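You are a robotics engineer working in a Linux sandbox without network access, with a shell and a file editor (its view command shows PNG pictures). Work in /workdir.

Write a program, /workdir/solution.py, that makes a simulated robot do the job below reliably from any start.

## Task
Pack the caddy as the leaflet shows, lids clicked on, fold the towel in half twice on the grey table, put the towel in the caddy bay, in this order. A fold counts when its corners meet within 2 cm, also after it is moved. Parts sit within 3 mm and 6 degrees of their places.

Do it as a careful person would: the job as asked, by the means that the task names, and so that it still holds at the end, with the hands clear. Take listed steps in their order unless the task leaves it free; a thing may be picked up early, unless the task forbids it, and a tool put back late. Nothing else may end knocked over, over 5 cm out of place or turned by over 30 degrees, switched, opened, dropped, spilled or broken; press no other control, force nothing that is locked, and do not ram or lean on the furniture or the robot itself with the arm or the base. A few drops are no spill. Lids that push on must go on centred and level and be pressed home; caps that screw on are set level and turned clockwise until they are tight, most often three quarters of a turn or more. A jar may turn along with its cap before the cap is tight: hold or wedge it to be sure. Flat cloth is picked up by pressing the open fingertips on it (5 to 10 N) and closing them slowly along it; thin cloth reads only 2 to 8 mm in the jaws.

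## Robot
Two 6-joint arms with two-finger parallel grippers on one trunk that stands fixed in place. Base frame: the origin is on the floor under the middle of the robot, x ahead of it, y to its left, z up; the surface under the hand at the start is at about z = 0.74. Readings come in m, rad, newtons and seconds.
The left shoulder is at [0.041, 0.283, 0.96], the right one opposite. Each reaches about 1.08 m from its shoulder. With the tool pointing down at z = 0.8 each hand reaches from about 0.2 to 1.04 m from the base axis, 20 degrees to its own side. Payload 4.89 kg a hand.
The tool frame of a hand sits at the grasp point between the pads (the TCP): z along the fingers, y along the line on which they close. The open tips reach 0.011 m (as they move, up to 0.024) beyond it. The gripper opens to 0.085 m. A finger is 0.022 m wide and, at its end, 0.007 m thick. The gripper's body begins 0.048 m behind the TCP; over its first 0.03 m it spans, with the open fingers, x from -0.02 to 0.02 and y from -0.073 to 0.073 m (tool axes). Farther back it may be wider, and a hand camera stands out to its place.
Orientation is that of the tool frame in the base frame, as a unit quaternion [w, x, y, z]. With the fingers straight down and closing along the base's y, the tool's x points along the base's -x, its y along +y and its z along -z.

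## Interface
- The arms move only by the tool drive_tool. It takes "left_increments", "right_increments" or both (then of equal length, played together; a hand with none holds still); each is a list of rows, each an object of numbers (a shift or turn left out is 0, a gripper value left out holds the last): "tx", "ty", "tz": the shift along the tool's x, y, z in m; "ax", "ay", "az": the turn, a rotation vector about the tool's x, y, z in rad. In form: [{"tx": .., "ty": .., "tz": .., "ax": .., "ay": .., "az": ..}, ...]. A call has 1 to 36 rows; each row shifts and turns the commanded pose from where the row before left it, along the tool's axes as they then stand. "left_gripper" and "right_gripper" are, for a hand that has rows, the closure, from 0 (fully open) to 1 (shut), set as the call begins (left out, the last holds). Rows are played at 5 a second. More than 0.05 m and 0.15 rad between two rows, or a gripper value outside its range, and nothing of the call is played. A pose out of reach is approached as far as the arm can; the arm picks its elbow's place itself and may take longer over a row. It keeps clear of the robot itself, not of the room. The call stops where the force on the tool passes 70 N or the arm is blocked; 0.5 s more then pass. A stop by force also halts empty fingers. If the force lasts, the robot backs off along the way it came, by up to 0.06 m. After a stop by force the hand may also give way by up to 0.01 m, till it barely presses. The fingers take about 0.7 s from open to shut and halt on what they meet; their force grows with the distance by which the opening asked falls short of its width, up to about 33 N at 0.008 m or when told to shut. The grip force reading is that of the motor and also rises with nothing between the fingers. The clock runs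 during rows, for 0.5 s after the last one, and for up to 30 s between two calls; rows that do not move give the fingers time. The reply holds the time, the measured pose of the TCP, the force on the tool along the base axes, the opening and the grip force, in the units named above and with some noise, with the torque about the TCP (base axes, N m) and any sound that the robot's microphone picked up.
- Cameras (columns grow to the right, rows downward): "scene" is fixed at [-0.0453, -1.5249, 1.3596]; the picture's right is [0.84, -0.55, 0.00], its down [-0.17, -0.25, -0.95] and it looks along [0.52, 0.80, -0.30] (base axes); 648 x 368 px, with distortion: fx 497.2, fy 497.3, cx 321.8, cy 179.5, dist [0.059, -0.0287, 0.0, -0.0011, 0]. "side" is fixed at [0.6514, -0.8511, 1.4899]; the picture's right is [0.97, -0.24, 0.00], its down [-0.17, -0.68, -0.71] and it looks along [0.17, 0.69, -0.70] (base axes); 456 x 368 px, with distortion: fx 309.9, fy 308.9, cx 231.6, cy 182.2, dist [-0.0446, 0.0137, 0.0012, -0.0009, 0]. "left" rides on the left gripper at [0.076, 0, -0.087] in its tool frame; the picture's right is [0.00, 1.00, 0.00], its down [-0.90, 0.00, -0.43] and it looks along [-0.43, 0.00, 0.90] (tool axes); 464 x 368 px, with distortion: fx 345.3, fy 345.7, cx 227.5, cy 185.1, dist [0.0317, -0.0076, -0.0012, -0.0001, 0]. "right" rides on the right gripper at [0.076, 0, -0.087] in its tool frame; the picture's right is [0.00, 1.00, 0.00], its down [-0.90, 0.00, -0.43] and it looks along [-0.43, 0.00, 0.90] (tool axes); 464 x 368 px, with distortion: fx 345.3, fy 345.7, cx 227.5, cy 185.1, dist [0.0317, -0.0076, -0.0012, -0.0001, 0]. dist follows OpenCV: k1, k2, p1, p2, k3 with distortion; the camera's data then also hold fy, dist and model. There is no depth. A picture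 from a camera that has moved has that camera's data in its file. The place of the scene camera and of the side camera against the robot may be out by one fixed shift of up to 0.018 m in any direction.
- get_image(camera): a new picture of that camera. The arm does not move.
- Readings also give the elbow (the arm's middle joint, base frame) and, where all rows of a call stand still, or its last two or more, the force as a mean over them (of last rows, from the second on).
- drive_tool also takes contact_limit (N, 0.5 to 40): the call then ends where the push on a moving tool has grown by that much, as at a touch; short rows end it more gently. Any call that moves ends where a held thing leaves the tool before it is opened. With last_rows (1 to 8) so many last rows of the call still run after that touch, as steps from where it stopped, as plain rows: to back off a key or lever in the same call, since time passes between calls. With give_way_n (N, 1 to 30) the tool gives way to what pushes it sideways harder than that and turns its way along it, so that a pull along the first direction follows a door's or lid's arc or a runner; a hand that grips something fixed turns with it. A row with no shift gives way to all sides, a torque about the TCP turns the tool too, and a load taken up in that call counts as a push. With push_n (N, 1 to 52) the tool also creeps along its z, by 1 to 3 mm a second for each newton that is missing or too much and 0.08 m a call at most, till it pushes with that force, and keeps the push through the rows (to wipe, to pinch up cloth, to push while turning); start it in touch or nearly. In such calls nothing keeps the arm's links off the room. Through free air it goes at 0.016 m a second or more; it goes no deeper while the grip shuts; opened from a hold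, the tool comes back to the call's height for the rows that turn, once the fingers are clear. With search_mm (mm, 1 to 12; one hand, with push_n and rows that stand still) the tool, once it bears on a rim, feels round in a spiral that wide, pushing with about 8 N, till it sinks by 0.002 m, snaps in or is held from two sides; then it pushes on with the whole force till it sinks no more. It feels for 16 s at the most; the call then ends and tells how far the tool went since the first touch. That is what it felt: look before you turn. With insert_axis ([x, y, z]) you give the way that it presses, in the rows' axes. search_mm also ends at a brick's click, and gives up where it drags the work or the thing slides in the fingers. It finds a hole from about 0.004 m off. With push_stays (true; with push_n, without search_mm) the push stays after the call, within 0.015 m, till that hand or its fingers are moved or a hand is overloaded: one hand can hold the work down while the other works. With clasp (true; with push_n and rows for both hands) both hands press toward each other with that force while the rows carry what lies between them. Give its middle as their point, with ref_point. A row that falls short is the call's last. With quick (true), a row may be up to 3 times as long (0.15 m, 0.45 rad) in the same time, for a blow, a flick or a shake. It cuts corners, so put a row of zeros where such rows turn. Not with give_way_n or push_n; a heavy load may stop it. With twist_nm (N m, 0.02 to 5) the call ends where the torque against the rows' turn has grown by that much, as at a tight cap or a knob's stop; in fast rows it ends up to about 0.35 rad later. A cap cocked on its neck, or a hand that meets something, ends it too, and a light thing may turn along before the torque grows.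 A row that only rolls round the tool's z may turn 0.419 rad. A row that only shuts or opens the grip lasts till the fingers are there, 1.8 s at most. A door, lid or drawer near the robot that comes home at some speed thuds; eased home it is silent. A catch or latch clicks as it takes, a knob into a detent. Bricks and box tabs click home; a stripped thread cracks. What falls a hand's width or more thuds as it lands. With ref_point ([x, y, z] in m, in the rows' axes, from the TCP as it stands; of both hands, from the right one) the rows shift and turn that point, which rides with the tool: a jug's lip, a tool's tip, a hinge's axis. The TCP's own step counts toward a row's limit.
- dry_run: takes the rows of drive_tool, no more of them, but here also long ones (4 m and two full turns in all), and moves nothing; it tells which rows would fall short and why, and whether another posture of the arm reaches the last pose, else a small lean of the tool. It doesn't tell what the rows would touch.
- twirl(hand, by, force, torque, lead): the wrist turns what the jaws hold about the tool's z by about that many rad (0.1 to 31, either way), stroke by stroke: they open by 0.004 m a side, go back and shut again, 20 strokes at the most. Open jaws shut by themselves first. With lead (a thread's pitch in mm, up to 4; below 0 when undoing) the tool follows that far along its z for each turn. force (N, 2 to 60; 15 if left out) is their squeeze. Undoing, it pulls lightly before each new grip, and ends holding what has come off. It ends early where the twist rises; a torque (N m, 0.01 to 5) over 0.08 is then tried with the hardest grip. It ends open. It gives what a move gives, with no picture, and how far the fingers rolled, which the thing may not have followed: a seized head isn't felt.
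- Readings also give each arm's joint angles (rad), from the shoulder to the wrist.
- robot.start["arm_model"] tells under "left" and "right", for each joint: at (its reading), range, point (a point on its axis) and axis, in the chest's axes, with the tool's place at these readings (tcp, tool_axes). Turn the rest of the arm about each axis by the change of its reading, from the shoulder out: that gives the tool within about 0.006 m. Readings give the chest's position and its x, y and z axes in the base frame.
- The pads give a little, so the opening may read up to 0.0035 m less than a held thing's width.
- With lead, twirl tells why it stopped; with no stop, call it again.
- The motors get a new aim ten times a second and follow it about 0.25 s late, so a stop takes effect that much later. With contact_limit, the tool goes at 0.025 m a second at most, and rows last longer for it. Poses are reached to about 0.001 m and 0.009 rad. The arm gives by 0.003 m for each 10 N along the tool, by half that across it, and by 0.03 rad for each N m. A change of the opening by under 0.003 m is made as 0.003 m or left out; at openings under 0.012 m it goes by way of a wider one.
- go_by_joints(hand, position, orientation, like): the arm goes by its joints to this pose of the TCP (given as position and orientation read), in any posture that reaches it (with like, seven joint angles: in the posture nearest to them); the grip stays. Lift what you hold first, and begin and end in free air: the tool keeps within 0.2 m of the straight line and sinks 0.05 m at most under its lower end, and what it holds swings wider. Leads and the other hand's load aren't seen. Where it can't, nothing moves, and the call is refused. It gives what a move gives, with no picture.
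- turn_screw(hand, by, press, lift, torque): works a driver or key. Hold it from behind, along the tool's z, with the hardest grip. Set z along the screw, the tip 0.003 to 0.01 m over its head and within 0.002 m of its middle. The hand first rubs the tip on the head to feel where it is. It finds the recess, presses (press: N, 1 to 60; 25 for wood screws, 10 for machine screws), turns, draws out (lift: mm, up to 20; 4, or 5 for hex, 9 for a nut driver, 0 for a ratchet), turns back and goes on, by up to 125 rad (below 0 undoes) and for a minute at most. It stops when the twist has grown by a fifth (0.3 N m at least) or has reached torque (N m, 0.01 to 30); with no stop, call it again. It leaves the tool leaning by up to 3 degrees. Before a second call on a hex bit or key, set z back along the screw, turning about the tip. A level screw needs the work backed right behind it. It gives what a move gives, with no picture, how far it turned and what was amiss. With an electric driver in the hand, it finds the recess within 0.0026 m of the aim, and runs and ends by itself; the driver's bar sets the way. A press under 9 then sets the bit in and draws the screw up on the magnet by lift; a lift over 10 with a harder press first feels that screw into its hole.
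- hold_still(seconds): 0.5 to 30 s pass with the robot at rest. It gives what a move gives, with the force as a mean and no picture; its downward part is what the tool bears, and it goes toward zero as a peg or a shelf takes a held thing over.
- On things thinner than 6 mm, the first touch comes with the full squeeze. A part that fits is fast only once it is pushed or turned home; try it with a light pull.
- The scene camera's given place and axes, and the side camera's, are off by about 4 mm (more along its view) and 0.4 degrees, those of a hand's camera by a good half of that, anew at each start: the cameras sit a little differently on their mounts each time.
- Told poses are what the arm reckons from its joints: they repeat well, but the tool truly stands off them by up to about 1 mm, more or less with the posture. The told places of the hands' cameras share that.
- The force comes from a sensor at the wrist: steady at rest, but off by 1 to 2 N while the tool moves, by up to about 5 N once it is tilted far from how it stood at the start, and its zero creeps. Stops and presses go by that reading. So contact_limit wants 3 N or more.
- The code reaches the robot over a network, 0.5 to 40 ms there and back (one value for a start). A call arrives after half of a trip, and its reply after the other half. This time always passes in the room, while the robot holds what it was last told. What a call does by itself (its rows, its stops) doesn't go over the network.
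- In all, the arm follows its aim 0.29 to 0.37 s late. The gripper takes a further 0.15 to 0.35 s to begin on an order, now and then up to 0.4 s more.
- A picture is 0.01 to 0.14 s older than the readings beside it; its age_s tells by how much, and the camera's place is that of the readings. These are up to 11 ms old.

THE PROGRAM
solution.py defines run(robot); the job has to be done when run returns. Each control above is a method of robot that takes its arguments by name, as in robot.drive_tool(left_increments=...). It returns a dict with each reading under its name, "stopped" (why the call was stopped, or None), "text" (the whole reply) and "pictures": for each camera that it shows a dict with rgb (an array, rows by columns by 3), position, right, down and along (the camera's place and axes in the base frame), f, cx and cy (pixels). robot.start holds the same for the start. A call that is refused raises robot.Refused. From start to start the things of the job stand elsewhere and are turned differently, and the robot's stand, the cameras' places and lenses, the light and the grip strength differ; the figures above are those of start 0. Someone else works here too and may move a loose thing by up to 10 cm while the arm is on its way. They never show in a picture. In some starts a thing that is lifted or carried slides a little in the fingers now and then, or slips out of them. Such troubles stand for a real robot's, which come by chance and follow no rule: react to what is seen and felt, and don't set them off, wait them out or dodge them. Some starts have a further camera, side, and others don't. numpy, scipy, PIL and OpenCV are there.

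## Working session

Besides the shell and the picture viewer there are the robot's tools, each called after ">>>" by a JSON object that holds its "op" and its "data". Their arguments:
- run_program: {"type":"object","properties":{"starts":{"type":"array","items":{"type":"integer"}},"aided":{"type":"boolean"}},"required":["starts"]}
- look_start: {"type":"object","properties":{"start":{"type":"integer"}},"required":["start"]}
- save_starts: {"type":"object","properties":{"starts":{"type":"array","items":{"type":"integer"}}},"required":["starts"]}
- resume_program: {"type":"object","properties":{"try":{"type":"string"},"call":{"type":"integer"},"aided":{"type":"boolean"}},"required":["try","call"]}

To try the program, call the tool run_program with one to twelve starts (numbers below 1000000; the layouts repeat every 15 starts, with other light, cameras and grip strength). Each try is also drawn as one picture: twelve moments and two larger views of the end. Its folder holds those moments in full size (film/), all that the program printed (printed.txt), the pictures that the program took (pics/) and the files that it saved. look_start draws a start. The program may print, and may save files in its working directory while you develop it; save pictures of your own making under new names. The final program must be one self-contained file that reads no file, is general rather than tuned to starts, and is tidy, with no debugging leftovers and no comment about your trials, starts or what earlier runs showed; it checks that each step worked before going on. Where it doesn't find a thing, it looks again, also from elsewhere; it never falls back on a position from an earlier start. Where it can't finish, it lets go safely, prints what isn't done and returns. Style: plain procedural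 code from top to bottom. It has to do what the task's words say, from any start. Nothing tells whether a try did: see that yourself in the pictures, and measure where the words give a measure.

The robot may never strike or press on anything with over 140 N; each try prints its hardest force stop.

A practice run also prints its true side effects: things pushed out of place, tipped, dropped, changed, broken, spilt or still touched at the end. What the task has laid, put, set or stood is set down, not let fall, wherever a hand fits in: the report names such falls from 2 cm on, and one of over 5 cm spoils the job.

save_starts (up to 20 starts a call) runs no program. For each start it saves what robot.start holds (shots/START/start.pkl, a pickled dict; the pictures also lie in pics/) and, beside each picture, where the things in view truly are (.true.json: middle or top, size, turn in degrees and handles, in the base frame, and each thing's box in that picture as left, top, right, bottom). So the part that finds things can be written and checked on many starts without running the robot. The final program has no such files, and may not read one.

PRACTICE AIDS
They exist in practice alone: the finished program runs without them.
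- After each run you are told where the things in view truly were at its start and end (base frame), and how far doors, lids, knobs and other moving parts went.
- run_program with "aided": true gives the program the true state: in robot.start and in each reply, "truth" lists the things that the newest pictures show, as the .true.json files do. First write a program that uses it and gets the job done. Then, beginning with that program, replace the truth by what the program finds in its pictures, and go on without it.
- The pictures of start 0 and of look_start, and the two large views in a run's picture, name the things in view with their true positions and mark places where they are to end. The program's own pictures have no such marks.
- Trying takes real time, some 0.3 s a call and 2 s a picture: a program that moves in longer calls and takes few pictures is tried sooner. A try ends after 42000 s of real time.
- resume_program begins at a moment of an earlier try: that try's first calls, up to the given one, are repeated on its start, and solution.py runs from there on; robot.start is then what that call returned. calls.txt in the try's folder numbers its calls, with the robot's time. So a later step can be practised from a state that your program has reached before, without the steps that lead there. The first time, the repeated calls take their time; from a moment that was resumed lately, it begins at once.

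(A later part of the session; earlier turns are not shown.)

```bash
cd /workdir && cat src/e_towel.py
```

```text
# ---------------------------------------------------------------- handling cloth

def cloth_pose(hand, point, height, yaw, lean=(0.0, 0.0), opening=0.004):
    """The pose with the fingertips at a height over a table point, leaning outward as far as the reach needs."""
    pose = np.array([*point[:2], TABLE + height, *lean, yaw])
    outward = unit(pose[:2] - PAN_AXIS[hand][:2])
    for _ in range(50):
        if spare_reach(hand, backed(pose, tip_reach(opening))) >= 0.012:
            break
        pose[3:5] += DEGREE * outward
    return within_reach(hand, backed(pose, tip_reach(opening)), 0.008)


def level_pose(point, height, roll, opening):
    """The nearly level pose, one finger over the other, with the lower fingertip at a height over a table point."""
    middle = np.array([*point, TABLE + height]) + opening / 2 * np.array([np.cos(LEVEL), 0.0, np.sin(LEVEL)])
    return backed(np.array([*middle, LEVEL, 0.0, roll]), tip_reach(opening))


def holding_hem(hem, roll, layers=0, opening=AJAR):
    """The pose of a hand that has the towel's hem between its fingers, over so many layers of cloth."""
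    return level_pose(hem + (HEM_DEPTH, 0.0), 0.0105 + layers * LAYER, roll, opening)


def over(hand, height):
    """The hand's pose with the fingertips at least this high."""
    return cloth_pose(hand, tips_of(hand), max(height, tips_of(hand)[2] - TABLE), pose_of(hand)[5])


def stand_by(hand):
    """Where a hand waits while the other works on the towel."""
    return pose_at((0.47, state["middle"] + 0.05 + SIDE[hand] * 0.4, 1.02), -SIDE[hand] * 55 * DEGREE, 20 * DEGREE)


def alone(hand, *poses, opening=FULL_OPENING):
    """Bring one empty hand through poses over the towel while the other stands by."""
    other = HANDS[hand == "left"]
    move_hands({hand: [over(hand, 0.2), *poses], other: [over(other, 0.2)] + [stand_by(other)] * len(poses)},
               openings={hand: opening, other: FULL_OPENING}, rest=1)


def survey(hand, point, height):
    """The towel's outline, seen by one hand from over a point."""
    alone(hand, cloth_pose(hand, np.array(point), height, 0.0))
    return towel_outline(look(hand))


def edge_near(hand, point, way, aside):
    """Where the hand's camera sees the towel's edge stand out farthest against a direction, near a point."""
    points, seen = towel_outline(look(hand))
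    ahead, across = relative((*point, bearing(way)), points).T
    near = seen & (np.abs(ahead) < 0.045) & (np.abs(across) < aside)
    if not near.any():
        raise Trouble("the towel isn't where it was seen")
    return points[near & (ahead < ahead[near].min() + 0.0015)].mean(0)


def pinch(hand, point, way, about, bite, aside=0.03):
    """Pinch the towel at a point of its edge: one finger holds it down while the other sweeps the edge up against it.

    The way leads into the cloth, and the hand's yaw stays near the one given.
    """
    opening, yaw = bite + 0.016, about + wrapped(bearing(way) - np.pi / 2 - about, np.pi)
    move(hand, over(hand, 0.13), cloth_pose(hand, point, 0.13, yaw), opening=FULL_OPENING, rest=1)
    edge = edge_near(hand, point, way, aside)
    note("close look", (edge - point) * 1000)

    def jaws(width, height, tilt=0.0):
        return cloth_pose(hand, edge + (bite - width / 2 * np.cos(tilt)) * way, height - width / 2 * np.sin(tilt),
                          yaw, tilt * way, width)

    move(hand, jaws(opening, 0.05), jaws(opening, 0.034), jaws(opening, 0.018), opening=opening)
    feel(hand, jaws(opening, -0.001), 6.0, 0.003)
    thick = tips_of(hand)[2] - TABLE
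    note("pressed", thick, reading(hand, "force"))
    for width in np.linspace(opening, 0.0, 5)[int(thick < 0.0045):]:
        tilt = np.arcsin(np.clip((thick - 0.002) / (width + 0.007), 0.0, 0.4))
        follow({hand: [jaws(width, thick, tilt)]}, rest=1, push_n=7, openings={hand: width})
    state["pinching"].add(hand)
    peek("pinched")
    check_grips()


def take_hem(hems, rolls, opening):
    """Grip the towel by its faces where its hem overhangs the table: the lower finger goes under it and lifts it."""
    edge, paths = state["edge"] - 0.005, {}
    for hand, (x, y) in hems.items():
        stops = ((x - 0.04, 0.03), (x - 0.035, -0.034), (edge, -0.034))
        paths[hand] = [over(hand, 0.12), cloth_pose(hand, (edge - 0.02, y), 0.14, rolls[hand], (LEVEL / 2, 0.0)),
                       *(level_pose((ahead, y), height, rolls[hand], opening) for ahead, height in stops)]
    move_hands(paths, openings=dict.fromkeys(hems, opening), step=0.03, rest=1)
    peek("under")
    move_hands({hand: [level_pose((edge, hem[1]), 0.0105, rolls[hand], opening),
                       holding_hem(hem, rolls[hand], opening=opening)] for hand, hem in hems.items()}, step=0.012)
    wait(hems, 1, AJAR)
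    move_hands({hand: [holding_hem(hem, rolls[hand])] for hand, hem in hems.items()})
    wait(hems, 1, 0.0)
    state["pinching"] |= set(hems)
    peek("clasped", list(hems))
    check_grips()


def leave_hem(hands):
    state["pinching"] -= set(hands)
    wait(hands, 1, AJAR)
    peek("opened")
    move_hands({hand: [shifted(pose_of(hand), (-0.055, 0.0, 0.0))] for hand in hands}, step=0.014)


def crimp(hand, tilt):
    """Bend the held hem up and back again, so that its layers take the same set."""
    held, tips = pose_of(hand), tips_of(hand)
    poses = [cloth_pose(hand, tips, 0.016, held[5], (lean, 0.0)) for lean in ((LEVEL + tilt) / 2, tilt)]
    haul({hand: poses}, 0.02, 2)
    peek("crimp")
    haul({hand: [poses[0], held]}, 0.02)


def check_grips():
    note("holding", [(hand, reading(hand, "opening"), reading(hand, "force")) for hand in state["pinching"]])
    if any(reading(hand, "opening") < 0.001 for hand in state["pinching"]):
        raise Trouble("the towel isn't in the fingers")


def haul(paths, step=0.04, rest=0):
    """Move the hands that hold the towel."""
    if not follow(paths, step=step, rest=rest):
        raise Trouble("the towel slipped or caught: " + state["reply"]["stopped"])
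    check_grips()


def unpinch(hands, away=(0.0, 0.0, 0.03), opening=0.05):
    state["pinching"] -= set(hands)
    wait(hands, 1, opening)
    move_hands({hand: [shifted(pose_of(hand), away)] for hand in hands}, step=0.015)


def lay_off():
    """Lay the towel on the table from whichever hand still holds it."""
    holding = [hand for hand in HANDS if hand in state["pinching"] and reading(hand, "opening") > 0.001]
    state["pinching"] = set()
    wait([hand for hand in HANDS if hand not in holding[:1]], 1, 0.05)
    for hand in holding[:1]:
        other, y = HANDS[hand == "left"], state["middle"]
        move(other, over(other, 0.2), stand_by(other))
        move(hand, over(hand, 0.5), cloth_pose(hand, (0.76, y - 0.04), 0.5, 0.0),
             cloth_pose(hand, (0.76, y + 0.22), 0.03, 0.0))
        unpinch([hand])


def abreast(span, y, yaws, stops):
    """Paths for both hands side by side; each stop is an x, a height and a tilt away from the robot."""
    return {hand: [cloth_pose(hand, (x, y + SIDE[hand] * span / 2), height, yaw * DEGREE, (tilt * DEGREE, 0.0))
                   for x, height, tilt in stops] for hand, yaw in zip(HANDS, yaws)}


def drape(span, drop, y, yaws, hems, height):
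    """Holding two corners a span apart, let the towel hang before the table, then draw it out over the edge.

    The hems are the x at which its lower end is to lie, on the left and on the right.
    """
    haul({hand: [over(hand, 0.12)] for hand in HANDS})
    edge, top = state["edge"], max(drop + 0.03, 0.34)
    haul(abreast(span, y, yaws, [(edge + 0.05, top, 0), (edge - 0.08, top, 0), (edge - 0.08, drop - 0.1, 0)]), rest=1)
    peek("hang2")
    haul({hand: abreast(span, y, yaws, [(edge + 0.1, drop / 2.5, 0), (hem + drop - 0.05, height + 0.02, 0),
                                        (hem + drop, height, 0)])[hand] for hand, hem in zip(HANDS, hems)}, 0.035)
    peek("draped")


# ---------------------------------------------------------------- spreading the towel

def pull_out(points):
    """Lift the towel out of the caddy by its middle and lay it on the table."""
    caddy = state["caddy"]
    spot = placed(caddy, np.clip(relative(caddy, points.mean(0)), (-0.05, -0.085), (0.02, 0.085)))
    alone("right", *(cloth_pose("right", spot, height, caddy[2]) for height in (0.25, 0.08)), opening=0.06)
    feel("right", cloth_pose("right", spot, 0.004, caddy[2], opening=0.06), 6.0)
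    for width in (0.04, 0.02, 0.0):
        wait(["right"], 2, width, push_n=7)
    state["pinching"].add("right")
    haul({"right": [over("right", 0.08), cloth_pose("right", spot - (0.04, 0.0), 0.5, 0.0)]}, 0.02)
    lay_off()


def inward(points, tip):
    """The way into the cloth from a corner of its outline."""
    return unit(unit(points[np.abs(length(points - tip) - 0.03) < 0.005] - tip).mean(0))


def flaw(corner):
    """How unlike a flat corner of the towel a corner of its outline is."""
    return abs(corner["angle"] - 88 * DEGREE) / 3 + 150 * corner["crooked"] + 10 * (corner["tip"][0] < state["edge"] + 0.008)


def trail():
    """Let the towel hang from the left hand and draw it out along the table; gives its outline and its trailing end."""
    y, here = state["middle"] + 0.06, tips_of("left")
    move("right", stand_by("right"))
    haul({"left": [over("left", 0.06), cloth_pose("left", (0.72, here[1] - 0.08), DIAGONAL + 0.01, 0.0),
                   cloth_pose("left", (0.7, y - 0.18), DIAGONAL + 0.01, 0.0)]}, rest=3)
    haul({"left": [cloth_pose("left", (0.7, y - 0.16), DIAGONAL - 0.05, 0.0), cloth_pose("left", (0.72, y - 0.07), DIAGONAL - 0.08, 0.0),
                   cloth_pose("left", (0.8, y + 0.25), 0.11, 0.0), cloth_pose("left", (0.82, y + 0.32), 0.04, 0.0)]})
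    move("right", cloth_pose("right", (0.66, y - 0.07), 0.28, 0.0), rest=1)
    points, seen = towel_outline(look("right"))
    peek("trailed")
    return points, points[np.argmax(length(points - tips_of("left")[:2]) * seen)]


def lay_triangle(points, tip):
    """With the trailing end in the right hand, drape the towel over its diagonal.

    Gives its outline then, and the corners that lie clear on the robot's side of the diagonal, from the left hand on.
    """
    span = DIAGONAL - 2 * BITE - 0.018
    pinch("right", tip, inward(points, tip), 30 * DEGREE, BITE)
    drape(span, 0.21, state["middle"] + span / 2 - 0.11, (-30, 30), [state["edge"] + 0.05] * 2, 0.012)
    unpinch(["right"])
    held = tips_of("left")
    haul({"left": [cloth_pose("left", held, 0.02, 0.0, (0.0, -20 * DEGREE))],
          "right": [cloth_pose("right", (0.66, held[1] - 0.24), 0.28, 0.0)]}, rest=1)
    wait(["right"], 1, FULL_OPENING)
    points, seen = towel_outline(look("right"))
    note("triangle corners", [(corner["tip"], length(corner["tip"] - held[:2]), round(corner["angle"] / DEGREE), round(flaw(corner), 2)) for corner in towel_corners(points, seen)])
    tips = [corner["tip"] for corner in towel_corners(points, seen) if flaw(corner) < 0.4
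            and abs(corner["angle"] - np.pi / 2) < 12 * DEGREE and corner["tip"][0] < held[0] - 0.1]
    return points, sorted(tips, key=lambda tip: length(tip - held[:2]))


def spread(points, seen, setbacks):
    """Find two corners across the towel, from them the two of a short side, and lay it out by those."""
    corners = sorted(towel_corners(points, seen), key=flaw)
    note("heap corners", [(corner["tip"], round(corner["angle"] / DEGREE), round(flaw(corner), 2)) for corner in corners])
    tip = corners[setbacks // 2 % len(corners)]["tip"] if corners else points[np.argmax(points[:, 1])]
    for _ in range(4):
        pinch("left", tip, inward(points, tip), 45 * DEGREE, BITE)
        points, tip = trail()
        note("trail length", length(tip - tips_of("left")[:2]), tip)
        if length(tip - tips_of("left")[:2]) > DIAGONAL - BITE - 0.04:
            points, tips = lay_triangle(points, tip)
            if tips:
                tip = tips[0]
                if 0.19 < length(tip - tips_of("left")[:2]) < 0.27:
                    break
            else:
                points, tip = trail()
        unpinch(["left"])
        move("right", stand_by("right"))
    else:
        raise Trouble("can't make out a short side of the towel")
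    beneath = length(tip - tips_of("left")[:2]) < (0.224, 0.232, 0.215)[setbacks % 3]
    note("beneath", beneath, length(tip - tips_of("left")[:2]))
    inset, hem = BITE / np.sqrt(2), state["edge"] - OVERHANG - 0.002
    pinch("right", tip, inward(points, tip), 60 * DEGREE, BITE)
    drape(TOWEL_WIDTH - 2 * inset - 0.006, TOWEL_LENGTH - inset, state["middle"], (-60 if beneath else 60, 70),
          (hem - 0.014, hem), 0.012)
    unpinch(HANDS)


# ---------------------------------------------------------------- folding

def lies_open(points, seen):
    """Whether the towel lies spread out, with a short side along the table's edge."""
    left, right = (points[np.argmax(points @ (-1, SIDE[hand]))] for hand in HANDS)
    area = cv2.contourArea(points.astype(np.float32)) / (TOWEL_LENGTH * TOWEL_WIDTH)
    note("near corners", left, right, length(left - right), "area", area)
    off = np.abs((left + right) / 2 - (state["edge"] - OVERHANG, state["middle"]))
    return (area > 0.72 and abs(length(left - right) - TOWEL_WIDTH + 0.01) < 0.03 and abs(left[0] - right[0]) < 0.045
            and np.all(off < (0.06, 0.05)))


def nudge(hand, corner, by):
    """Slide a corner of the towel away from the robot, or toward it, with a fingertip."""
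    spot = np.array([max(state["edge"] + 0.02 + max(-by, 0.0), corner[0] + 0.02), corner[1] - SIDE[hand] * 0.03])
    alone(hand, *(cloth_pose(hand, spot, height, 0.0) for height in (0.06, 0.03, 0.014)), opening=0.0)
    feel(hand, cloth_pose(hand, spot, -0.001, 0.0), 4.0)
    follow({hand: [shifted(pose_of(hand), (by, 0.0, 0.0))]}, step=0.006, push_n=5)


def overhanging_corners():
    """See to it that the near hem of the open towel hangs a little over the table's edge; gives its corners.

    It is seen aslant from the front, so that a hem that droops looks as long as it is.
    """
    for _ in range(4):
        outline = survey("right", (state["edge"] - 0.08, state["middle"] + 0.02), 0.22)
        corners = {hand: square_corner(*outline, (-1, SIDE[hand])) for hand in HANDS}
        note("hem corners", corners)
        peek("hem", ["right"])
        misses = {hand: state["edge"] - OVERHANG - 0.007 - corners[hand][0] for hand in HANDS}
        if max(map(abs, misses.values())) < 0.009:
            return corners
        for hand in HANDS:
            if abs(misses[hand]) > 0.006:
                nudge(hand, corners[hand], misses[hand])
    raise Trouble("the towel's hem doesn't come to lie over the table's edge")


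def first_fold():
    """Take the near corners, draw the towel out by them, and bring them back over the other two."""
    corners = overhanging_corners()
    y, edge, span = state["middle"], state["edge"], TOWEL_WIDTH - 2 * HEM_INSET
    rolls = {hand: -SIDE[hand] * np.pi / 2 for hand in HANDS}
    take_hem({hand: corners[hand] - (0.0, SIDE[hand] * HEM_INSET) for hand in HANDS}, rolls, 0.065)
    hems = np.full(2, edge - OVERHANG + 0.008)
    for _ in range(3):
        drape(span, TOWEL_LENGTH - HEM_DEPTH - 0.008, y, (-90, 90), hems, 0.035)
        haul(abreast(span, y, (-90, 90), [(edge + 0.3, 0.07, 0), (edge + 0.2, 0.125, 0), (edge + 0.125, 0.125, 0),
                                          (edge + 0.06, 0.1, 15), (edge + 0.015, 0.055, 40)]), 0.03, 1)
        left, right = lower = np.array([square_corner(*towel_outline(look(hand)), (-1, SIDE[hand])) for hand in HANDS])
        note("lower corners", lower.tolist())
        peek("back")
        misses = edge - OVERHANG - lower[:, 0]
        if np.abs(misses).max() < 0.008 and abs(left[1] - right[1] - TOWEL_WIDTH) < 0.016:
            break
        hems += np.clip(misses, -0.03, 0.03)
    else:
        raise Trouble("the towel doesn't come to lie straight")
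    y = (left[1] + right[1]) / 2
    haul({hand: [holding_hem(np.array([x, y + SIDE[hand] * span / 2]), rolls[hand], 1)]
          for hand, x in zip(HANDS, lower[:, 0])}, 0.015, 1)
    peek("over")
    leave_hem(HANDS)


def rectangle(points, seen, width):
    """The corners of the folded towel, which is to be this wide: near right, far right, far left, near left."""
    corners = np.array([square_corner(points, seen, way) for way in ((-1, -1), (1, -1), (1, 1), (-1, 1))])
    sides = length(corners - np.roll(corners, -1, 0))
    note("rectangle", sides, cv2.contourArea(points.astype(np.float32)), corners.tolist())
    if np.any(np.abs(sides - (0.213, width + 0.008, 0.213, width + 0.002)) > (0.02, 0.02, 0.02, 0.016)):
        raise Trouble("the towel's corners don't meet")
    return corners


def second_fold(corners):
    """Turn the left half of the folded towel over onto the right half, like a page."""
    near_right, far_right, far_left, near_left = corners
    leftward, away = unit(near_left - near_right), unit(far_left - near_left)
    inset, depth = V["inset2"], 0.022
    move("right", over("right", 0.3))
    take_hem({"left": near_left - inset * leftward}, {"left": np.pi / 2}, 0.07)
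    if V["bend"] is not None:
        crimp("left", V["bend"] * DEGREE)
        peek("bent")
    for bite in (0.04, 0.046, 0.052):
        pinch("right", far_left - depth * away, -leftward, 0.0, bite, 0.006)
        if reading("right", "opening") > 0.0055:
            break
        unpinch(["right"], opening=bite + 0.025)
    else:
        raise Trouble("can't pinch both layers of the towel")
    goals = {"left": holding_hem(near_right + (inset + 0.007) * leftward - 0.002 * away, -np.pi / 2, 2),
             "right": cloth_pose("right", far_right - depth * away + (bite - 0.005) * leftward, 0.024, pose_of("right")[5],
                                 15 * DEGREE * leftward)}
    paths = {}
    for hand, goal in goals.items():
        start = pose_of(hand)
        bow = np.array([-0.008 * (hand == "right"), 0.0, 0.39 * abs(goal[1] - start[1]), 0.0, 0.0, 0.0])
        paths[hand] = []
        for angle in np.linspace(0, np.pi, 13)[1:]:
            pose = start + (1 - np.cos(angle)) / 2 * (goal - start) + np.sin(angle) * bow
            pose[5] = start[5] + angle / np.pi * (goal - start)[5]
            paths[hand].append(pose)
    haul(paths, rest=1)
    peek("over")
    unpinch(["right"], (*(-0.055 * leftward), 0.02), bite + 0.01)
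    move("right", over("right", 0.15))
    peek("far let go", ["right"])
    leave_hem(["left"])


def stow_towel(corners):
    """Take the folded towel by its hem and draw it over the wall into the bay, the same side up."""
    caddy, inset = state["caddy"], V["offset"]
    take_hem({"right": corners[0] + inset * unit(corners[3] - corners[0])}, {"right": -np.pi / 2}, 0.08)
    y, lean = tips_of("right")[1], V["tilt3"] * DEGREE * heading(caddy[2] + np.pi / 2)

    def in_bay(along, height, share):
        return cloth_pose("right", placed(caddy, (TOWEL_WIDTH / 4 - 0.005 - inset, along)), height, caddy[2], share * lean)

    low = 0.02
    while clearance(obstacles(), "right", in_bay(-0.073, low, 1.0), 0.032) < 0.003:
        low += 0.002
    note("low", low)
    haul({"right": [cloth_pose("right", (state["edge"] + 0.025, y), 0.09, -np.pi / 2, (45 * DEGREE, 0.0)),
                    cloth_pose("right", (state["edge"] + 0.085, y), 0.21, -np.pi / 2),
                    in_bay(max(relative(caddy, (0.7, y))[1], 0.22), 0.22, 0.0)]}, 0.03, 1)
    stops = [(0.19, 0.2, 0.2), (0.1, 0.16, 0.6), (0.03, 0.12, 0.9), (-0.04, low + 0.025, 1.0), (-0.073, low, 1.0)]
    haul({"right": [in_bay(*stop) for stop in stops]}, 0.02, 1)
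    peek("in bay")
    state["pinching"] = set()
    wait(["right"], 1, 0.032)
    move("right", raised(backed(pose_of("right"), 0.05), 0.005), step=0.012)
    travel("right", above_caddy(), rest=1, opening=FULL_OPENING)
    points, seen = towel_outline(look("right"), TABLE + 0.015)
    peek("end", ["right"])
    across, along = relative(caddy, points).T
    rectangle(np.c_[along, -across], seen, TOWEL_WIDTH / 2)
    if np.abs(across).max() > 0.106 or np.abs(along).max() > 0.146:
        raise Trouble("the towel hangs over the bay's wall")


def towel_on_table():
    """See where the towel lies, and get it out of the caddy if it is in there; gives the y of its middle."""
    move_hands({"left": [over("left", 0.2), overview_pose("left")], "right": [over("right", 0.2), above_caddy()]},
               openings=dict.fromkeys(HANDS, FULL_OPENING), rest=1)
    points = find_towel(look("right"), 0.01)
    if points is not None and np.all(np.abs(relative(state["caddy"], points)) < (0.085, 0.13), axis=1).sum() > 15:
        pull_out(points)
        peek("pulled out")
        return state["middle"] + 0.05
    points = find_towel(look("left"), 0.01)
    if points is None:
        points = search_for("towel", lambda view: find_towel(view, 0.01))
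    return points[:, 1].mean()


V = {}


def do_towel():
    k = (int(np.argmin(length(np.array(BAYS) - state["bay0"]))) + 6) % 15
    V.update(inset2=(0.015, 0.024)[k % 2], bend=(None, 10, -20)[k % 3], offset=(0.016, 0.03)[k // 2 % 2], tilt3=40, crimp=k // 4 % 2)
    state["middle"] = y = max(0.02, placed(state["caddy"], [(-0.096, 0.1375), (0.165, 0.1375)])[:, 1].max() + 0.24)
    state["towel"] = []
    note("variant", k, V, "middle", y)
    x, setbacks = state["edge"] + 0.03, 0
    for _ in range(6):
        try:
            outline = survey("left", (x, towel_on_table()), 0.48)
            peek("survey", ["left"])
            if setbacks % 3 == 2 or not lies_open(*outline):
                spread(*outline, setbacks)
                if not lies_open(*survey("left", (x, y), 0.48)):
                    raise Trouble("the towel doesn't lie open")
            first_fold()
            corners = rectangle(*survey("right", (x, y), 0.24), TOWEL_WIDTH)
            peek("fold1", ["right"])
            second_fold(corners)
            corners = rectangle(*survey("right", (x, y - 0.07), 0.18), TOWEL_WIDTH / 2)
            peek("fold2", ["right"])
            if V["crimp"]:
                take_hem({"right": corners[0] + 0.013 * unit(corners[3] - corners[0])}, {"right": -np.pi / 2}, 0.08)
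                crimp("right", 0.0)
                leave_hem(["right"])
                corners = rectangle(*survey("right", (x, y - 0.07), 0.18), TOWEL_WIDTH / 2)
                peek("crimped", ["right"])
            stow_towel(corners)
            return
        except Trouble as trouble:
            print("Trying again:", trouble)
            setbacks += 1
            lay_off()
    raise Trouble("the towel isn't folded and in the bay")
```

```bash
cd /workdir && cat src/dev.py src/x8.py src/x5.py tc.py off.py sub.py
```

```text
# ======== development only
import pickle as _pk, time as _time, sys as _sys, builtins as _bi
np.set_printoptions(precision=4, suppress=True, linewidth=200)
_LOG=open('log.txt','w'); _N=[0,0]
def print(*a):
    t=state.get('reply',{}).get('t',0)
    s=' '.join(('%.4f'%x if isinstance(x,(float,np.floating)) else str(x)) for x in a).replace('np.float64','').replace('np.float32','')
    _LOG.write('[%6.1f c%d] %s\n'%(t,_N[1],s)); _LOG.flush()
    if s.startswith('Not done'): _bi.print(s)
note=print
def _stack(): 
    f=_sys._getframe(2); o=[]
    while f and f.f_code.co_name!='run':
        if f.f_code.co_name not in('w','attempt','move_hands','follow','drive','<lambda>','stow_next','pack'): o.append(f.f_code.co_name)
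        f=f.f_back
    return '<'.join(o[:4])
class _R:
    def __init__(s,r): s.r=r; s.start=r.start; s.Refused=r.Refused
    def drive_tool(s,**k):
        _N[1]+=1; r=s.r.drive_tool(**k)
        ex=[l for l in r['text'].split('\n') if not l.startswith(('left','right','chest','t:'))]
        ex=[l[:260] for l in ex if 'changed by as much as was asked' not in l]
        if ex: state['reply']=r; print('   !',_stack(),ex)
        return r
    def get_image(s,camera):
        _N[1]+=1; r=s.r.get_image(camera=camera); _N[0]+=1
        tag=_stack().split('<'); tag=tag[1] if tag[0]=='look' and len(tag)>1 else tag[0]
        st={k:v for k,v in state.items() if k not in('robot','reply')}
        _pk.dump((r['pictures'][camera],r.get('truth'),{k:v for k,v in state['reply'].items() if k not in('pictures','truth')},st),open('%03d_%s_%s.pkl'%(_N[1],camera,tag),'wb'))
        state['truth']=r.get('truth')
        return r
    def __getattr__(s,n): return getattr(s.r,n)
def _trace(n,show=True):
    f=globals()[n]
    def w(*a,**k):
        r=f(*a,**k)
        print(n,*[x for x in a if isinstance(x,(str,tuple,float))],'->',r if show else '')
        return r
    w.__name__=n; globals()[n]=w
for _n in ('find_caddy','find_rack','find_dividers','read_leaflet','pick','sight'): _trace(_n)
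_cal=calibrate
def calibrate():
    _cal(); print('calibrated',state['caddy'],state['mount']['right']*1000,'edge',state['edge'])
_run=run
_pack=pack
def pack():
    tr=state['robot'].start.get('truth') or []
    for t in tr:
        if t['name']=='caddy bay': state['bay0']=np.array(t['top'][:2])
        if t['name']=='towel': state['tw']=t
    _pack(); print('PACKED')
def run(robot):
    t=_time.time()
    try: _run(_R(robot))
    except Exception:
        import traceback; print(traceback.format_exc()); raise
    finally: print('wall',_time.time()-t)
_att=attempt
def attempt(step,*a,**k):
    try: return _att(step,*a,tries=3)
    except Trouble as t: print('GAVE UP',t)
BAYS=[[0.73,-0.37],[0.73,-0.416],[0.737,-0.403],[0.735,-0.448],[0.736,-0.449],[0.741,-0.31],[0.74,-0.318],[0.741,-0.36],[0.726,-0.389],[0.716,-0.497],[0.731,-0.341],[0.743,-0.307],[0.724,-0.372],[0.732,-0.45],[0.723,-0.309]]
def peek(tag,own=()):
    if 'truth' not in state['robot'].start: return
    idle=[h for h in HANDS if tips_of(h)[0]<0.6 and tips_of(h)[2]>0.95 and h not in state['pinching']]
    t=[]
    for cam in list(own)+idle[:1]+['scene']:
        _N[1]+=1; r=state['robot'].r.get_image(camera=cam)
        cv2.imwrite('%03d_%s_%s.png'%(_N[1],cam,tag.replace(' ','')),r['pictures'][cam]['rgb'][:,:,::-1] if cam=='scene' else r['pictures'][cam]['rgb'][::-1,::-1,::-1])
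        t=[x for x in r['truth'] if x['name']=='towel']
        if t and (cam not in own or idle==[] and cam=='x' or cam==own[-1] and tag!='clasped'): break
    if t:
        c=np.array(t[0]['own_corners']); d=np.round(1000*length(c[:,None]-c)[np.triu_indices(4,1)]).astype(int)
        print('PEEK',tag,np.round(1000*(c-[0,0,TABLE])).astype(int).tolist(),'d',d.tolist(),'open',t[0]['lies_open'],'top',round(1000*(t[0]['top_z']-TABLE)),'tips',[np.round(1000*(tips_of(h)-[0,0,TABLE])).astype(int).tolist() for h in HANDS if h in state['pinching']])
    else: print('PEEK',tag,'not seen')

_drv=drive
CAP=[1500]
def drive(*a,**k):
    if state['reply'].get('t',0)>CAP[0]: print('CAP reached'); raise SystemExit
    return _drv(*a,**k)
_dt=do_towel
def do_towel():
    CAP[0]=state['reply']['t']+440
    try: _dt()
    except SystemExit: pass

# ---- deliberate drops, to practise the rescue
_mv=move; SCH={}
def move(hand,*poses,**k):
    held=state['held']; who=_sys._getframe(1).f_code.co_name
    if not SCH:
        n=int(np.argmin(length(np.array(BAYS)-state['bay0']))); r=np.random.default_rng(SEED+n)
        SCH.update(rng=r,divider=int(r.integers(3)),bottle=int(r.integers(4)),lid=int(r.integers(4)),stopwatch=0)
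        for kind in list(SCH)[1:]:
            if kind not in KINDS[n%len(KINDS)]: SCH[kind]=-1
    if held and held['thing'] not in state['fallen'] and (who=='insert_divider' or who=='carry' and _sys._getframe(2).f_code.co_name!='put_down'):
        kind=held['thing'][0]; SCH[kind]-=1
        if SCH[kind]==-1:
            lo,hi={'divider':(0.0,0.75),'bottle':(0.45,1.0),'lid':(0.6,1.0),'stopwatch':(0.6,1.0)}[kind]
            P=np.array([pose_of(hand),*poses]); d=np.r_[0,np.cumsum(length(np.diff(P[:,:3],axis=0)))]
            f=SCH['rng'].uniform(lo,hi)*d[-1]; at=lambda f:np.array([np.interp(f,d,P[:,j]) for j in range(6)])
            _mv(hand,*[p for p,x in zip(P[1:],d[1:]) if x<f],at(f),step=0.025)
            state['held']=None
            follow({hand:[at(f+0.03)]},step=0.02,rest=2,openings={hand:held.get('width',0.003)+0.007})
            print('DROPPED',held['thing'],at(f),round(f/d[-1],2)); state['held']=held; note_slip()
    return _mv(hand,*poses,**k)
_ff=find_fallen
def find_fallen(thing):
    lie=_ff(thing); nm={'divider':'divider','stopwatch':'stopwatch','lid':'bottle lid','bottle':'sports bottle'}[thing[0]]
    T=sorted([t for t in state.get('truth') or [] if nm in t['name'] and 'centre' in t],key=lambda t:length(t['centre']-lie[:3,3]))
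    print('FOUND',thing,lie[:3,3],'tilt',round(np.degrees(np.arccos(np.clip(lie[2,2],-1,1)))),'TRUE',[(t['centre'],t['tilt']) for t in T[:1]]); return lie
_trace('drag',False); _trace('put_down',False)
CAP[0]=900
SEED=100; KINDS=[('divider','lid'),('bottle','stopwatch'),('divider','bottle'),('lid','stopwatch')]

def pack():
    for t in state['robot'].start['truth']:
        if t['name']=='caddy bay': state['bay0']=np.array(t['top'][:2])
    move_hands({hand: [at_height(pose_of(hand), 1.1), overview_pose(hand)] for hand in HANDS}, openings={hand: FULL_OPENING for hand in HANDS})
    state["caddy"] = search_for("caddy", find_caddy)
    attempt(calibrate)
    behind = pose_at((*placed(state["caddy"], (0.12, 0.02)), 1.05), 0.0, 15 * DEGREE)
    state["rack"] = search_for("rack", find_rack, [behind])
    state['order']=list(COLOURS)
    print('PACKED')
import sys,re
run=sys.argv[1]
for s in sys.argv[2].split(','):
    L=open(f'runs/{run}_start{s}/log.txt').read().split('PACKED')[-1].splitlines()
    print('==',s); n=0
    lo,hi=(int(x) for x in sys.argv[3].split('-')) if len(sys.argv)>3 else (0,9999)
    for l in L:
        m=re.match(r'\[ *[\d.]+ c(\d+)\] *(.*)',l)
        if not m or not lo<=int(m[1])<=hi: continue
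        t=m[2].replace('array(','').replace(')','').replace('(','')
        if t.startswith('holding'):
            v=re.findall(r"'(\w)\w+', ([\d.]+), \[([^\]]*)\]",t); t='   h '+' '.join(f"{a}{float(b)*1000:.1f}[{','.join(str(round(float(x))) for x in c.split(','))}]" for a,b,c in v)
            print(t,end=''); continue
        if t.startswith(('heap corners','triangle corners','variant','!')) and len(sys.argv)<5: continue
        t=re.sub(r'(\d\.\d{3})\d+',r'\1',t).replace(', ',',').replace('PEEK ','')
        t=re.sub(r' +',' ',t); t=re.sub(r' open [\d.]+','',t)
        print('\n'+m[1],t[:170],end='')
    print()
import pickle,cv2,numpy as np,glob,sys
np.set_printoptions(precision=4,suppress=True,linewidth=200)
exec(open('/workdir/final.py').read())
from mont import mont
def lv(f):
    pic,truth,reply,st=pickle.load(open(f,'rb'))
    state.clear(); state.update(st); state['reply']=reply
    hand=f.split('/')[-1].split('_')[1]
    return make_view(pic,hand,pose_of(hand),float(reading(hand,'opening'))),truth
def img(view,k=2):
    im=np.clip(view['rgb'][:,:,::-1],0,255).astype(np.uint8)
    return cv2.resize(im,None,fx=k,fy=k,interpolation=cv2.INTER_CUBIC)
def dots(im,px,col=(0,255,255),k=2,r=1):
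    for p in np.reshape(px,(-1,2)):
        if np.isfinite(p).all() and np.abs(p).max()<5000: cv2.circle(im,tuple(np.round(((p+.5)*k-.5)*8).astype(int)),r*8,col,-1,shift=3)
def tr(truth,name): return [t for t in truth if name in t['name']]
note=peek=lambda *a:None
def sub(f,a,b,n=1):
    s=open(f).read(); assert s.count(a)>=1,(f,a)
    if n==1: assert s.count(a)==1,(f,a,s.count(a))
    open(f,'w').write(s.replace(a,b))
def between(f,a,b,new):
    s=open(f).read(); i=s.index(a); j=s.index(b,i+1) if b else len(s); open(f,'w').write(s[:i]+new+s[j:])
A,B,C,P,R,S,T,Z=['src/%s.py'%n for n in('a_head','b_motion','c_vision','d_pack','d2_rescue','d3_steps','e_towel','z_run')]
```

```bash
cd /workdir && for s in 76 77 78 79; do echo "=== $s"; sed '/PACKED/q' runs/019_start$s/log.txt | grep -v "stops so far" | grep -E "DROPPED|FOUND|Trying|GAVE|lie |seize|drag|put_down|CAP|PACKED|watch|Trace|Error" | sed 's/array(//g; s/  */ /g' | cut -c1-200 | head -40; done
```

```text
=== 76
[ 237.5 c142] Trying again: the orange bottle slipped out of the fingers
[ 256.5 c155] lie ('bottle', 'orange') 0.8000 [ 1.0476 -0.0249 0.7662] axes [ 0.933 0.3594 -0.021 ] [-0.3566 0.9306 0.0826]
[ 279.0 c165] lie ('bottle', 'orange') 0.7900 [ 1.0475 -0.0248 0.7665] axes [ 0.9303 0.3651 -0.0356] [-0.3044 0.8225 0.4805]
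[ 279.0 c165] FOUND ('bottle', 'orange') [ 1.0475 -0.0248 0.7695] tilt 92 TRUE [([1.048, -0.026, 0.767], 91)]
[ 279.0 c165] seize ('left', [ 0.995 , -0.0378, 0.7798, 0.5666, -0.4916, 0.5146]), 0.07, 0.056) off ([-0.0522, 0. , 0.7806, 0.8727, -0. , 0. ]), (1.047197551196598))
[ 319.9 c176] put_down -> 
[ 338.4 c187] lie ('bottle', 'orange') 0.7600 [ 0.7506 -0.4222 0.7745] axes [ 0.7199 -0.692 0.0544] [ 0.4771 0.4364 -0.7628]
[ 338.4 c187] FOUND ('bottle', 'orange') [ 0.7506 -0.4222 0.7757] tilt 87 TRUE [([0.751, -0.423, 0.771], 91)]
[ 338.4 c187] seize ('right', [ 0.7613, -0.438 , 0.7877, 0.0115, 0.4502, -0.6942]), 0.066, 0.052) off ([-0.0117, 0. , 0.8273, 1.2217, -0. , 0. ]), (0.0))
[ 366.6 c196] put_down -> 
[ 381.6 c206] lie ('bottle', 'orange') 0.4400 [ 0.7234 -0.4514 0.8175] axes [ 0.0721 -0.7645 -0.6405] [ 0.6626 -0.4433 0.6037]
[ 421.5 c224] lie ('bottle', 'orange') 0.4400 [ 0.7127 -0.3639 0.8157] axes [-0.1209 0.7567 -0.6425] [-0.0901 -0.6529 -0.7521]
[ 460.4 c242] lie ('bottle', 'orange') 0.3700 [ 0.7231 -0.4526 0.7914] axes [ 0.0797 -0.9557 -0.2833] [-0.7902 -0.2339 0.5665]
[ 499.6 c260] lie ('bottle', 'orange') 0.3700 [ 0.724 -0.362 0.7844] axes [ 0.0963 0.9285 -0.3587] [0.5725 0.2432 0.783 ]
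[ 499.6 c260] Trying again: can't find the orange bottle
[ 543.2 c281] lie ('bottle', 'orange') 0.3600 [ 0.7203 -0.4554 0.7841] axes [ 0.0044 -0.944 -0.33 ] [-0.0943 0.3282 -0.9399]
[ 582.6 c299] lie ('bottle', 'orange') 0.3500 [ 0.7695 -0.414 0.7748] axes [ 0.9636 -0.1226 -0.2375] [-0.246 -0.7541 -0.609 ]
[ 623.9 c317] lie ('bottle', 'orange') 0.3700 [ 0.7664 -0.4091 0.8015] axes [ 0.9789 -0.0707 0.1916] [-0.0064 -0.9484 -0.3171]
[ 663.3 c335] lie ('bottle', 'orange') 0.4100 [ 0.7645 -0.4091 0.7973] axes [0.9877 0.0068 0.156 ] [ 0.1557 -0.1114 -0.9815]
[ 663.3 c335] Trying again: can't find the orange bottle
[ 674.4 c338] GAVE UP gave up after several tries
[ 706.0 c356] lie ('bottle', 'orange') 0.3700 [ 0.7206 -0.4532 0.8023] axes [ 0.0507 -0.875 -0.4815] [ 0.6677 0.3882 -0.6352]
[ 745.6 c374] lie ('bottle', 'orange') 0.3700 [ 0.7202 -0.4545 0.782 ] axes [ 0.0211 -0.9319 -0.3621] [-0.9919 -0.0649 0.1093]
[ 786.4 c392] lie ('bottle', 'orange') 0.3700 [ 0.7168 -0.4521 0.7994] axes [-0.0637 -0.9492 0.3083] [-0.6905 0.2649 0.6731]
[ 824.8 c410] lie ('bottle', 'orange') 0.3800 [ 0.7274 -0.4533 0.7879] axes [ 0.1421 -0.8984 -0.4156] [-0.5457 -0.4214 0.7243]
[ 824.8 c410] Trying again: can't find the orange bottle
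[ 867.4 c431] lie ('bottle', 'orange') 0.3700 [ 0.7234 -0.453 0.7899] axes [ 0.0857 -0.9571 -0.2769] [ 0.1241 0.286 -0.9502]
[ 901.7 c445] CAP reached
=== 77
[ 73.3 c45] DROPPED ('divider', 'grey') [ 0.8867 -0.3967 0.9076 0.2622 -0.0141 -0.0547] 0.6200
[ 73.3 c45] Trying again: the grey divider slipped out of the fingers
[ 112.1 c69] lie ('divider', 'grey') 0.8400 [ 0.86 -0.399 0.8177] axes [-0.6801 0.05 0.7315] [0.0753 0.9972 0.0019]
[ 112.1 c69] FOUND ('divider', 'grey') [ 0.86 -0.399 0.8177] tilt 43 TRUE [([0.861, -0.399, 0.817], 45)]
[ 112.1 c69] seize ('right', [ 0.8373, -0.3973, 0.8484, 0.5743, -0.0417, -0.076 ]), 0.017, 0.003) off ([-0.0024, -0.0324, 0.7842, 0. , 1.0123, 0. ]), (0.5585053606381858))
[ 215.5 c121] DROPPED ('bottle', 'green') [ 0.7757 -0.3093 0.9545 0.0004 0.0015 0.0833] 0.6100
[ 215.5 c121] Trying again: the green bottle slipped out of the fingers
[ 233.1 c134] lie ('bottle', 'green') 0.6400 [ 0.7763 -0.3132 0.8272] axes [-0.0155 -0.015 0.9998] [ 0.404 -0.9147 -0.0074]
[ 233.1 c134] FOUND ('bottle', 'green') [ 0.7763 -0.3132 0.8272] tilt 1 TRUE [([0.777, -0.314, 0.814], 0)]
[ 233.1 c134] seize ('right', [ 0.7759, -0.3137, 0.8547, 0.0155, 0.015 , 0.07 ]), 0.066, 0.052) off ([ 0. , -0. , 0.8355, -0. , 0. , 0. ]), (0.0))
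[ 260.6 c145] put_down -> 
[ 275.2 c155] lie ('bottle', 'green') 0.4400 [ 0.742 -0.4286 0.8069] axes [ 0.0753 -0.6109 -0.7882] [ 0.9675 0.236 -0.0905]
[ 316.5 c173] lie ('bottle', 'green') 0.4400 [ 0.742 -0.4256 0.8068] axes [ 0.0802 -0.5563 -0.8271] [-0.0552 -0.831 0.5535]
[ 357.6 c191] lie ('bottle', 'green') 0.4400 [ 0.7396 -0.3574 0.8088] axes [ 0.0367 0.6376 -0.7695] [0.2507 0.7396 0.6247]
[ 399.0 c209] lie ('bottle', 'green') 0.3600 [ 0.7427 -0.4383 0.7833] axes [ 0.1133 -0.9383 -0.3267] [0.9737 0.0395 0.2243]
[ 399.0 c209] Trying again: can't find the green bottle
[ 443.5 c230] lie ('bottle', 'green') 0.3500 [ 0.7452 -0.4398 0.7795] axes [ 0.1618 -0.9279 -0.336 ] [ 0.4667 0.3719 -0.8024]
[ 482.7 c248] lie ('bottle', 'green') 0.4300 [ 0.7414 -0.3538 0.8068] axes [ 0.0731 0.6938 -0.7165] [-0.1604 0.7172 0.6781]
[ 523.0 c266] lie ('bottle', 'green') 0.3500 [ 0.7287 -0.3469 0.7838] axes [-0.166 0.9074 -0.386 ] [-0.8141 -0.347 -0.4656]
[ 564.5 c284] lie ('bottle', 'green') 0.3700 [ 0.7421 -0.3511 0.8035] axes [ 0.0807 0.7607 -0.6441] [-0.7319 0.4839 0.4798]
[ 564.5 c284] Trying again: can't find the green bottle
[ 574.6 c287] GAVE UP gave up after several tries
[ 607.9 c305] lie ('bottle', 'green') 0.3400 [ 0.7311 -0.3473 0.7856] axes [-0.1138 0.8989 -0.4232] [0.9603 0.2086 0.185 ]
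[ 649.2 c323] lie ('bottle', 'green') 0.3700 [ 0.7302 -0.3498 0.797 ] axes [-0.1415 0.7795 -0.6102] [0.663 0.5323 0.5263]
[ 689.6 c341] lie ('bottle', 'green') 0.3800 [ 0.7303 -0.3505 0.7996] axes [-0.1435 0.7616 -0.632 ] [-0.1104 0.6223 0.7749]
[ 729.6 c359] lie ('bottle', 'green') 0.3900 [ 0.7308 -0.3538 0.8054] axes [-0.1273 0.7025 -0.7002] [0.7019 0.5626 0.4368]
[ 729.6 c359] Trying again: can't find the green bottle
[ 773.4 c380] lie ('bottle', 'green') 0.3700 [ 0.7431 -0.3495 0.7992] axes [ 0.0744 0.7679 -0.6363] [ 0.1805 -0.6379 -0.7487]
[ 813.5 c398] lie ('bottle', 'green') 0.4300 [ 0.7302 -0.4296 0.8089] axes [-0.135 -0.624 -0.7697] [ 0.3519 -0.7564 0.5514]
[ 854.0 c416] lie ('bottle', 'green') 0.4000 [ 0.7338 -0.4359 0.7986] axes [-0.0787 -0.7656 -0.6384] [-0.0452 -0.637 0.7695]
[ 893.5 c434] lie ('bottle', 'green') 0.3700 [ 0.7302 -0.3507 0.8002] axes [-0.1333 0.764 -0.6313] [0.9285 0.319 0.1899]
[ 893.5 c434] Trying again: can't find the green bottle
[ 900.4 c435] CAP reached
=== 78
[ 43.8 c27] Trying again: the grey divider slipped out of the fingers
[ 313.6 c185] put_down -> 
[ 367.0 c211] DROPPED ('lid', 'red') [ 0.8514 -0.2392 0.8782 0.001 -0.0019 0.1295] 0.6700
[ 367.0 c211] Trying again: the red lid slipped out of the fingers
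[ 386.9 c226] lie ('lid', 'red') 0.9400 [ 0.8443 -0.2503 0.7485] axes [-0.0194 0.0325 0.9993] [ 0.1713 0.9848 -0.0287]
[ 386.9 c226] FOUND ('lid', 'red') [ 0.8443 -0.2503 0.748 ] tilt 0 TRUE [([0.845, -0.251, 0.757], 0)]
[ 599.8 c349] sight ('stopwatch', 'black') -> [ 0.9722 -0.5378 1.7188]
[ 609.0 c355] pick ('stopwatch', 'black') -> False
[ 622.6 c360] put_down -> 
[ 627.5 c362] sight ('stopwatch', 'black') -> [ 0.7309 -0.452 1.7757]
[ 633.4 c365] pick ('stopwatch', 'black') -> True
[ 639.1 c367] DROPPED ('stopwatch', 'black') [ 0.7136 -0.6069 0.8412 0.0001 0.0004 -1.4067] 0.9400
[ 639.1 c367] Trying again: the black stopwatch slipped out of the fingers
[ 660.2 c382] lie ('stopwatch', 'black') 0.7100 [ 0.7024 -0.6903 0.7515] axes [-0.0618 0.0042 -0.9981] [-0.7411 -0.67 0.0431]
[ 681.8 c392] lie ('stopwatch', 'black') 0.6800 [ 0.7025 -0.69 0.7504] axes [ 0.0414 -0.0061 -0.9991] [-0.7476 -0.6636 -0.0269]
[ 681.8 c392] FOUND ('stopwatch', 'black') [ 0.7025 -0.69 0.749 ] tilt 180 TRUE [([0.703, -0.69, 0.75], 180)]
[ 681.8 c392] seize ('right', [ 0.6915, -0.6998, 0.7544, 0.914 , 0.8107, -2.4161]), 0.078, 0.064) off ([-0.012 , -0. , 0.7754, 0.8727, 0. , 0. ]), (1.0471975511965985))
[ 700.4 c397] Trying again: the fingers met something at the black stopwatch
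[ 723.9 c412] lie ('stopwatch', 'black') 0.6800 [ 0.7026 -0.6897 0.7502] axes [-0.0086 0.0111 -0.9999] [-0.7489 -0.6626 -0.0009]
[ 723.9 c412] FOUND ('stopwatch', 'black') [ 0.7026 -0.6897 0.749 ] tilt 180 TRUE [([0.703, -0.69, 0.75], 180)]
[ 723.9 c412] seize ('right', [ 0.6951, -0.6964, 0.761 , 0.5229, 0.4626, 0.7243]), 0.078, 0.064) off ([ 0.0148, -0. , 0.771 , -1.2217, 0. , 0. ]), (1.221730476396031))
[ 750.3 c420] put_down -> 
[ 765.4 c430] lie ('stopwatch', 'black') 0.6300 [ 0.7304 -0.4307 0.7669] axes [-0.2286 -0.9734 0.0142] [ 0.4298 -0.0878 0.8987]
[ 765.4 c430] FOUND ('stopwatch', 'black') [ 0.7304 -0.4307 0.7739] tilt 89 TRUE [([0.732, -0.431, 0.766], 90)]
[ 765.4 c430] seize ('right', [ 0.7293, -0.4302, 0.7912, 0.0646, -0.0297, -0.2301]), 0.034, 0.02) off ([-0. , 0.014 , 0.7756, -0. , -0.9425, 0. ]), (0.6283185307179591))
[ 791.9 c441] put_down -> 
[ 807.3 c451] lie ('stopwatch', 'black') 0.6600 [ 0.739 -0.4844 0.7569] axes [-0.1163 -0.5306 -0.8396] [ 0.0446 0.8417 -0.5381]
[ 807.3 c451] FOUND ('stopwatch', 'black') [ 0.739 -0.4844 0.753 ] tilt 180 TRUE [([0.74, -0.486, 0.754], 180)]
[ 807.3 c451] seize ('right', [ 0.7188, -0.4828, 0.7676, 0.696 , -0.0549, -0.0788]), 0.063, 0.049) off ([ 0.0206, 0. , 0.7867, -1.2217, 0. , 0. ]), (1.221730476396031))
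[ 835.5 c462] put_down -> 
[ 850.7 c472] lie ('stopwatch', 'black') 0.6500 [ 0.7222 -0.4697 0.76 ] axes [ 0.0209 0.3077 -0.9512] [-0.9714 0.2315 0.0535]
[ 850.7 c472] FOUND ('stopwatch', 'black') [ 0.7222 -0.4697 0.7628] tilt 162 TRUE [([0.724, -0.469, 0.754], 0)]
[ 850.7 c472] seize ('right', [ 0.7236, -0.4651, 0.7669, -0.2819, -1.0508, 1.3692]), 0.063, 0.049) off ([-0.0056, 0. , 0.7728, 0.8727, -0. , 0. ]), (0.8726646259971651))
[ 864.6 c476] Trying again: the fingers met something at the black stopwatch
[ 872.2 c481] GAVE UP gave up after several tries
[ 872.2 c481] PACKED
=== 79
[ 117.4 c74] DROPPED ('divider', 'grey') [ 0.9397 -0.4161 0.9078 0.2608 -0.0048 0.0003] 0.1600
[ 117.4 c74] Trying again: the grey divider slipped out of the fingers
[ 149.2 c94] lie ('divider', 'grey') 0.6700 [ 0.9905 -0.3487 0.7432] axes [-0.9912 0.1274 0.0373] [-0.0405 -0.0226 -0.9989]
[ 171.8 c104] lie ('divider', 'grey') 0.6800 [ 0.991 -0.3488 0.7433] axes [-0.9882 0.1463 0.046 ] [-0.0482 -0.0119 -0.9988]
[ 171.8 c104] FOUND ('divider', 'grey') [ 0.991 -0.3488 0.7415] tilt 90 TRUE [([0.991, -0.349, 0.742], 90)]
[ 188.4 c107] drag ('divider', 'grey') -> 
[ 206.1 c117] lie ('divider', 'grey') 0.7000 [ 0.9522 -0.3493 0.743 ] axes [-0.9895 0.1436 -0.0169] [ 0.0189 0.0125 -0.9997]
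[ 206.1 c117] FOUND ('divider', 'grey') [ 0.9522 -0.3493 0.7415] tilt 90 TRUE [([0.953, -0.35, 0.742], 90)]
[ 206.1 c117] seize ('right', [ 0.9571, -0.35 , 0.758 , 0. , -0. , -0.144 ]), 0.077, 0.063) off ([ 0.005, -0. , 0.758, 0. , 0. , 0. ]), (0.0))
[ 236.1 c128] put_down -> 
[ 251.0 c138] lie ('divider', 'grey') 0.7700 [ 0.6031 -0.1491 0.7431] axes [-1. -0.0026 0.0022] [-0.0021 -0.0089 -1. ]
[ 251.0 c138] FOUND ('divider', 'grey') [ 0.6031 -0.1491 0.7415] tilt 90 TRUE [([0.604, -0.149, 0.742], 90)]
[ 251.0 c138] seize ('right', [ 0.5648, -0.1492, 0.7415, 1.5708, 0.0041, 1.5734]), 0.017, 0.003) off ([-0. , -0.0326, 0.7818, 0. , 1.0123, 0. ]), (0.5585053606381858))
[ 261.2 c139] Trying again: the right hand fell short of its goal
[ 285.9 c154] lie ('divider', 'grey') 0.7700 [ 0.6033 -0.1492 0.7435] axes [-0.9998 -0.0082 0.0155] [0.0155 0.0018 0.9999]
[ 285.9 c154] FOUND ('divider', 'grey') [ 0.6033 -0.1492 0.7415] tilt 90 TRUE [([0.604, -0.149, 0.742], 90)]
[ 285.9 c154] seize ('right', [ 0.5649, -0.1496, 0.7415, 1.5707, 0.013 , 1.5791]), 0.017, 0.003) off ([-0. , -0.0326, 0.7818, 0. , 1.0123, 0. ]), (0.5585053606381856))
[ 294.9 c155] Trying again: the right hand fell short of its goal
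[ 301.1 c158] GAVE UP gave up after several tries
[ 522.0 c276] DROPPED ('lid', 'yellow') [ 0.7481 -0.3565 0.8199 -0.0019 0.0008 0.1112] 0.6500
[ 522.0 c276] Trying again: the yellow lid slipped out of the fingers
[ 539.6 c289] lie ('lid', 'yellow') 0.9000 [ 0.7536 -0.3487 0.755 ] axes [ 0.0543 -0.3586 0.9319] [-0.9983 -0.0392 0.0431]
[ 539.6 c289] FOUND ('lid', 'yellow') [ 0.7536 -0.3487 0.752 ] tilt 0 TRUE [([0.754, -0.348, 0.761], 0)]
[ 744.6 c408] sight ('stopwatch', 'black') -> [ 0.9014 -0.7537 1.2815]
[ 752.1 c413] pick ('stopwatch', 'black') -> True
[ 756.9 c415] watch in hand [ 0.0005 0.0011 -0.0076] 1.0000
[ 766.6 c421] watch short 0.0000 0.0002 [-0.7 0. 0.1]
[ 769.2 c424] sight ('stopwatch', 'black') -> [ 0.7095 -0.6127 0.0088]
[ 773.5 c426] watch off [-0.0004 0.0003 0.0043]
[ 773.5 c426] PACKED
```

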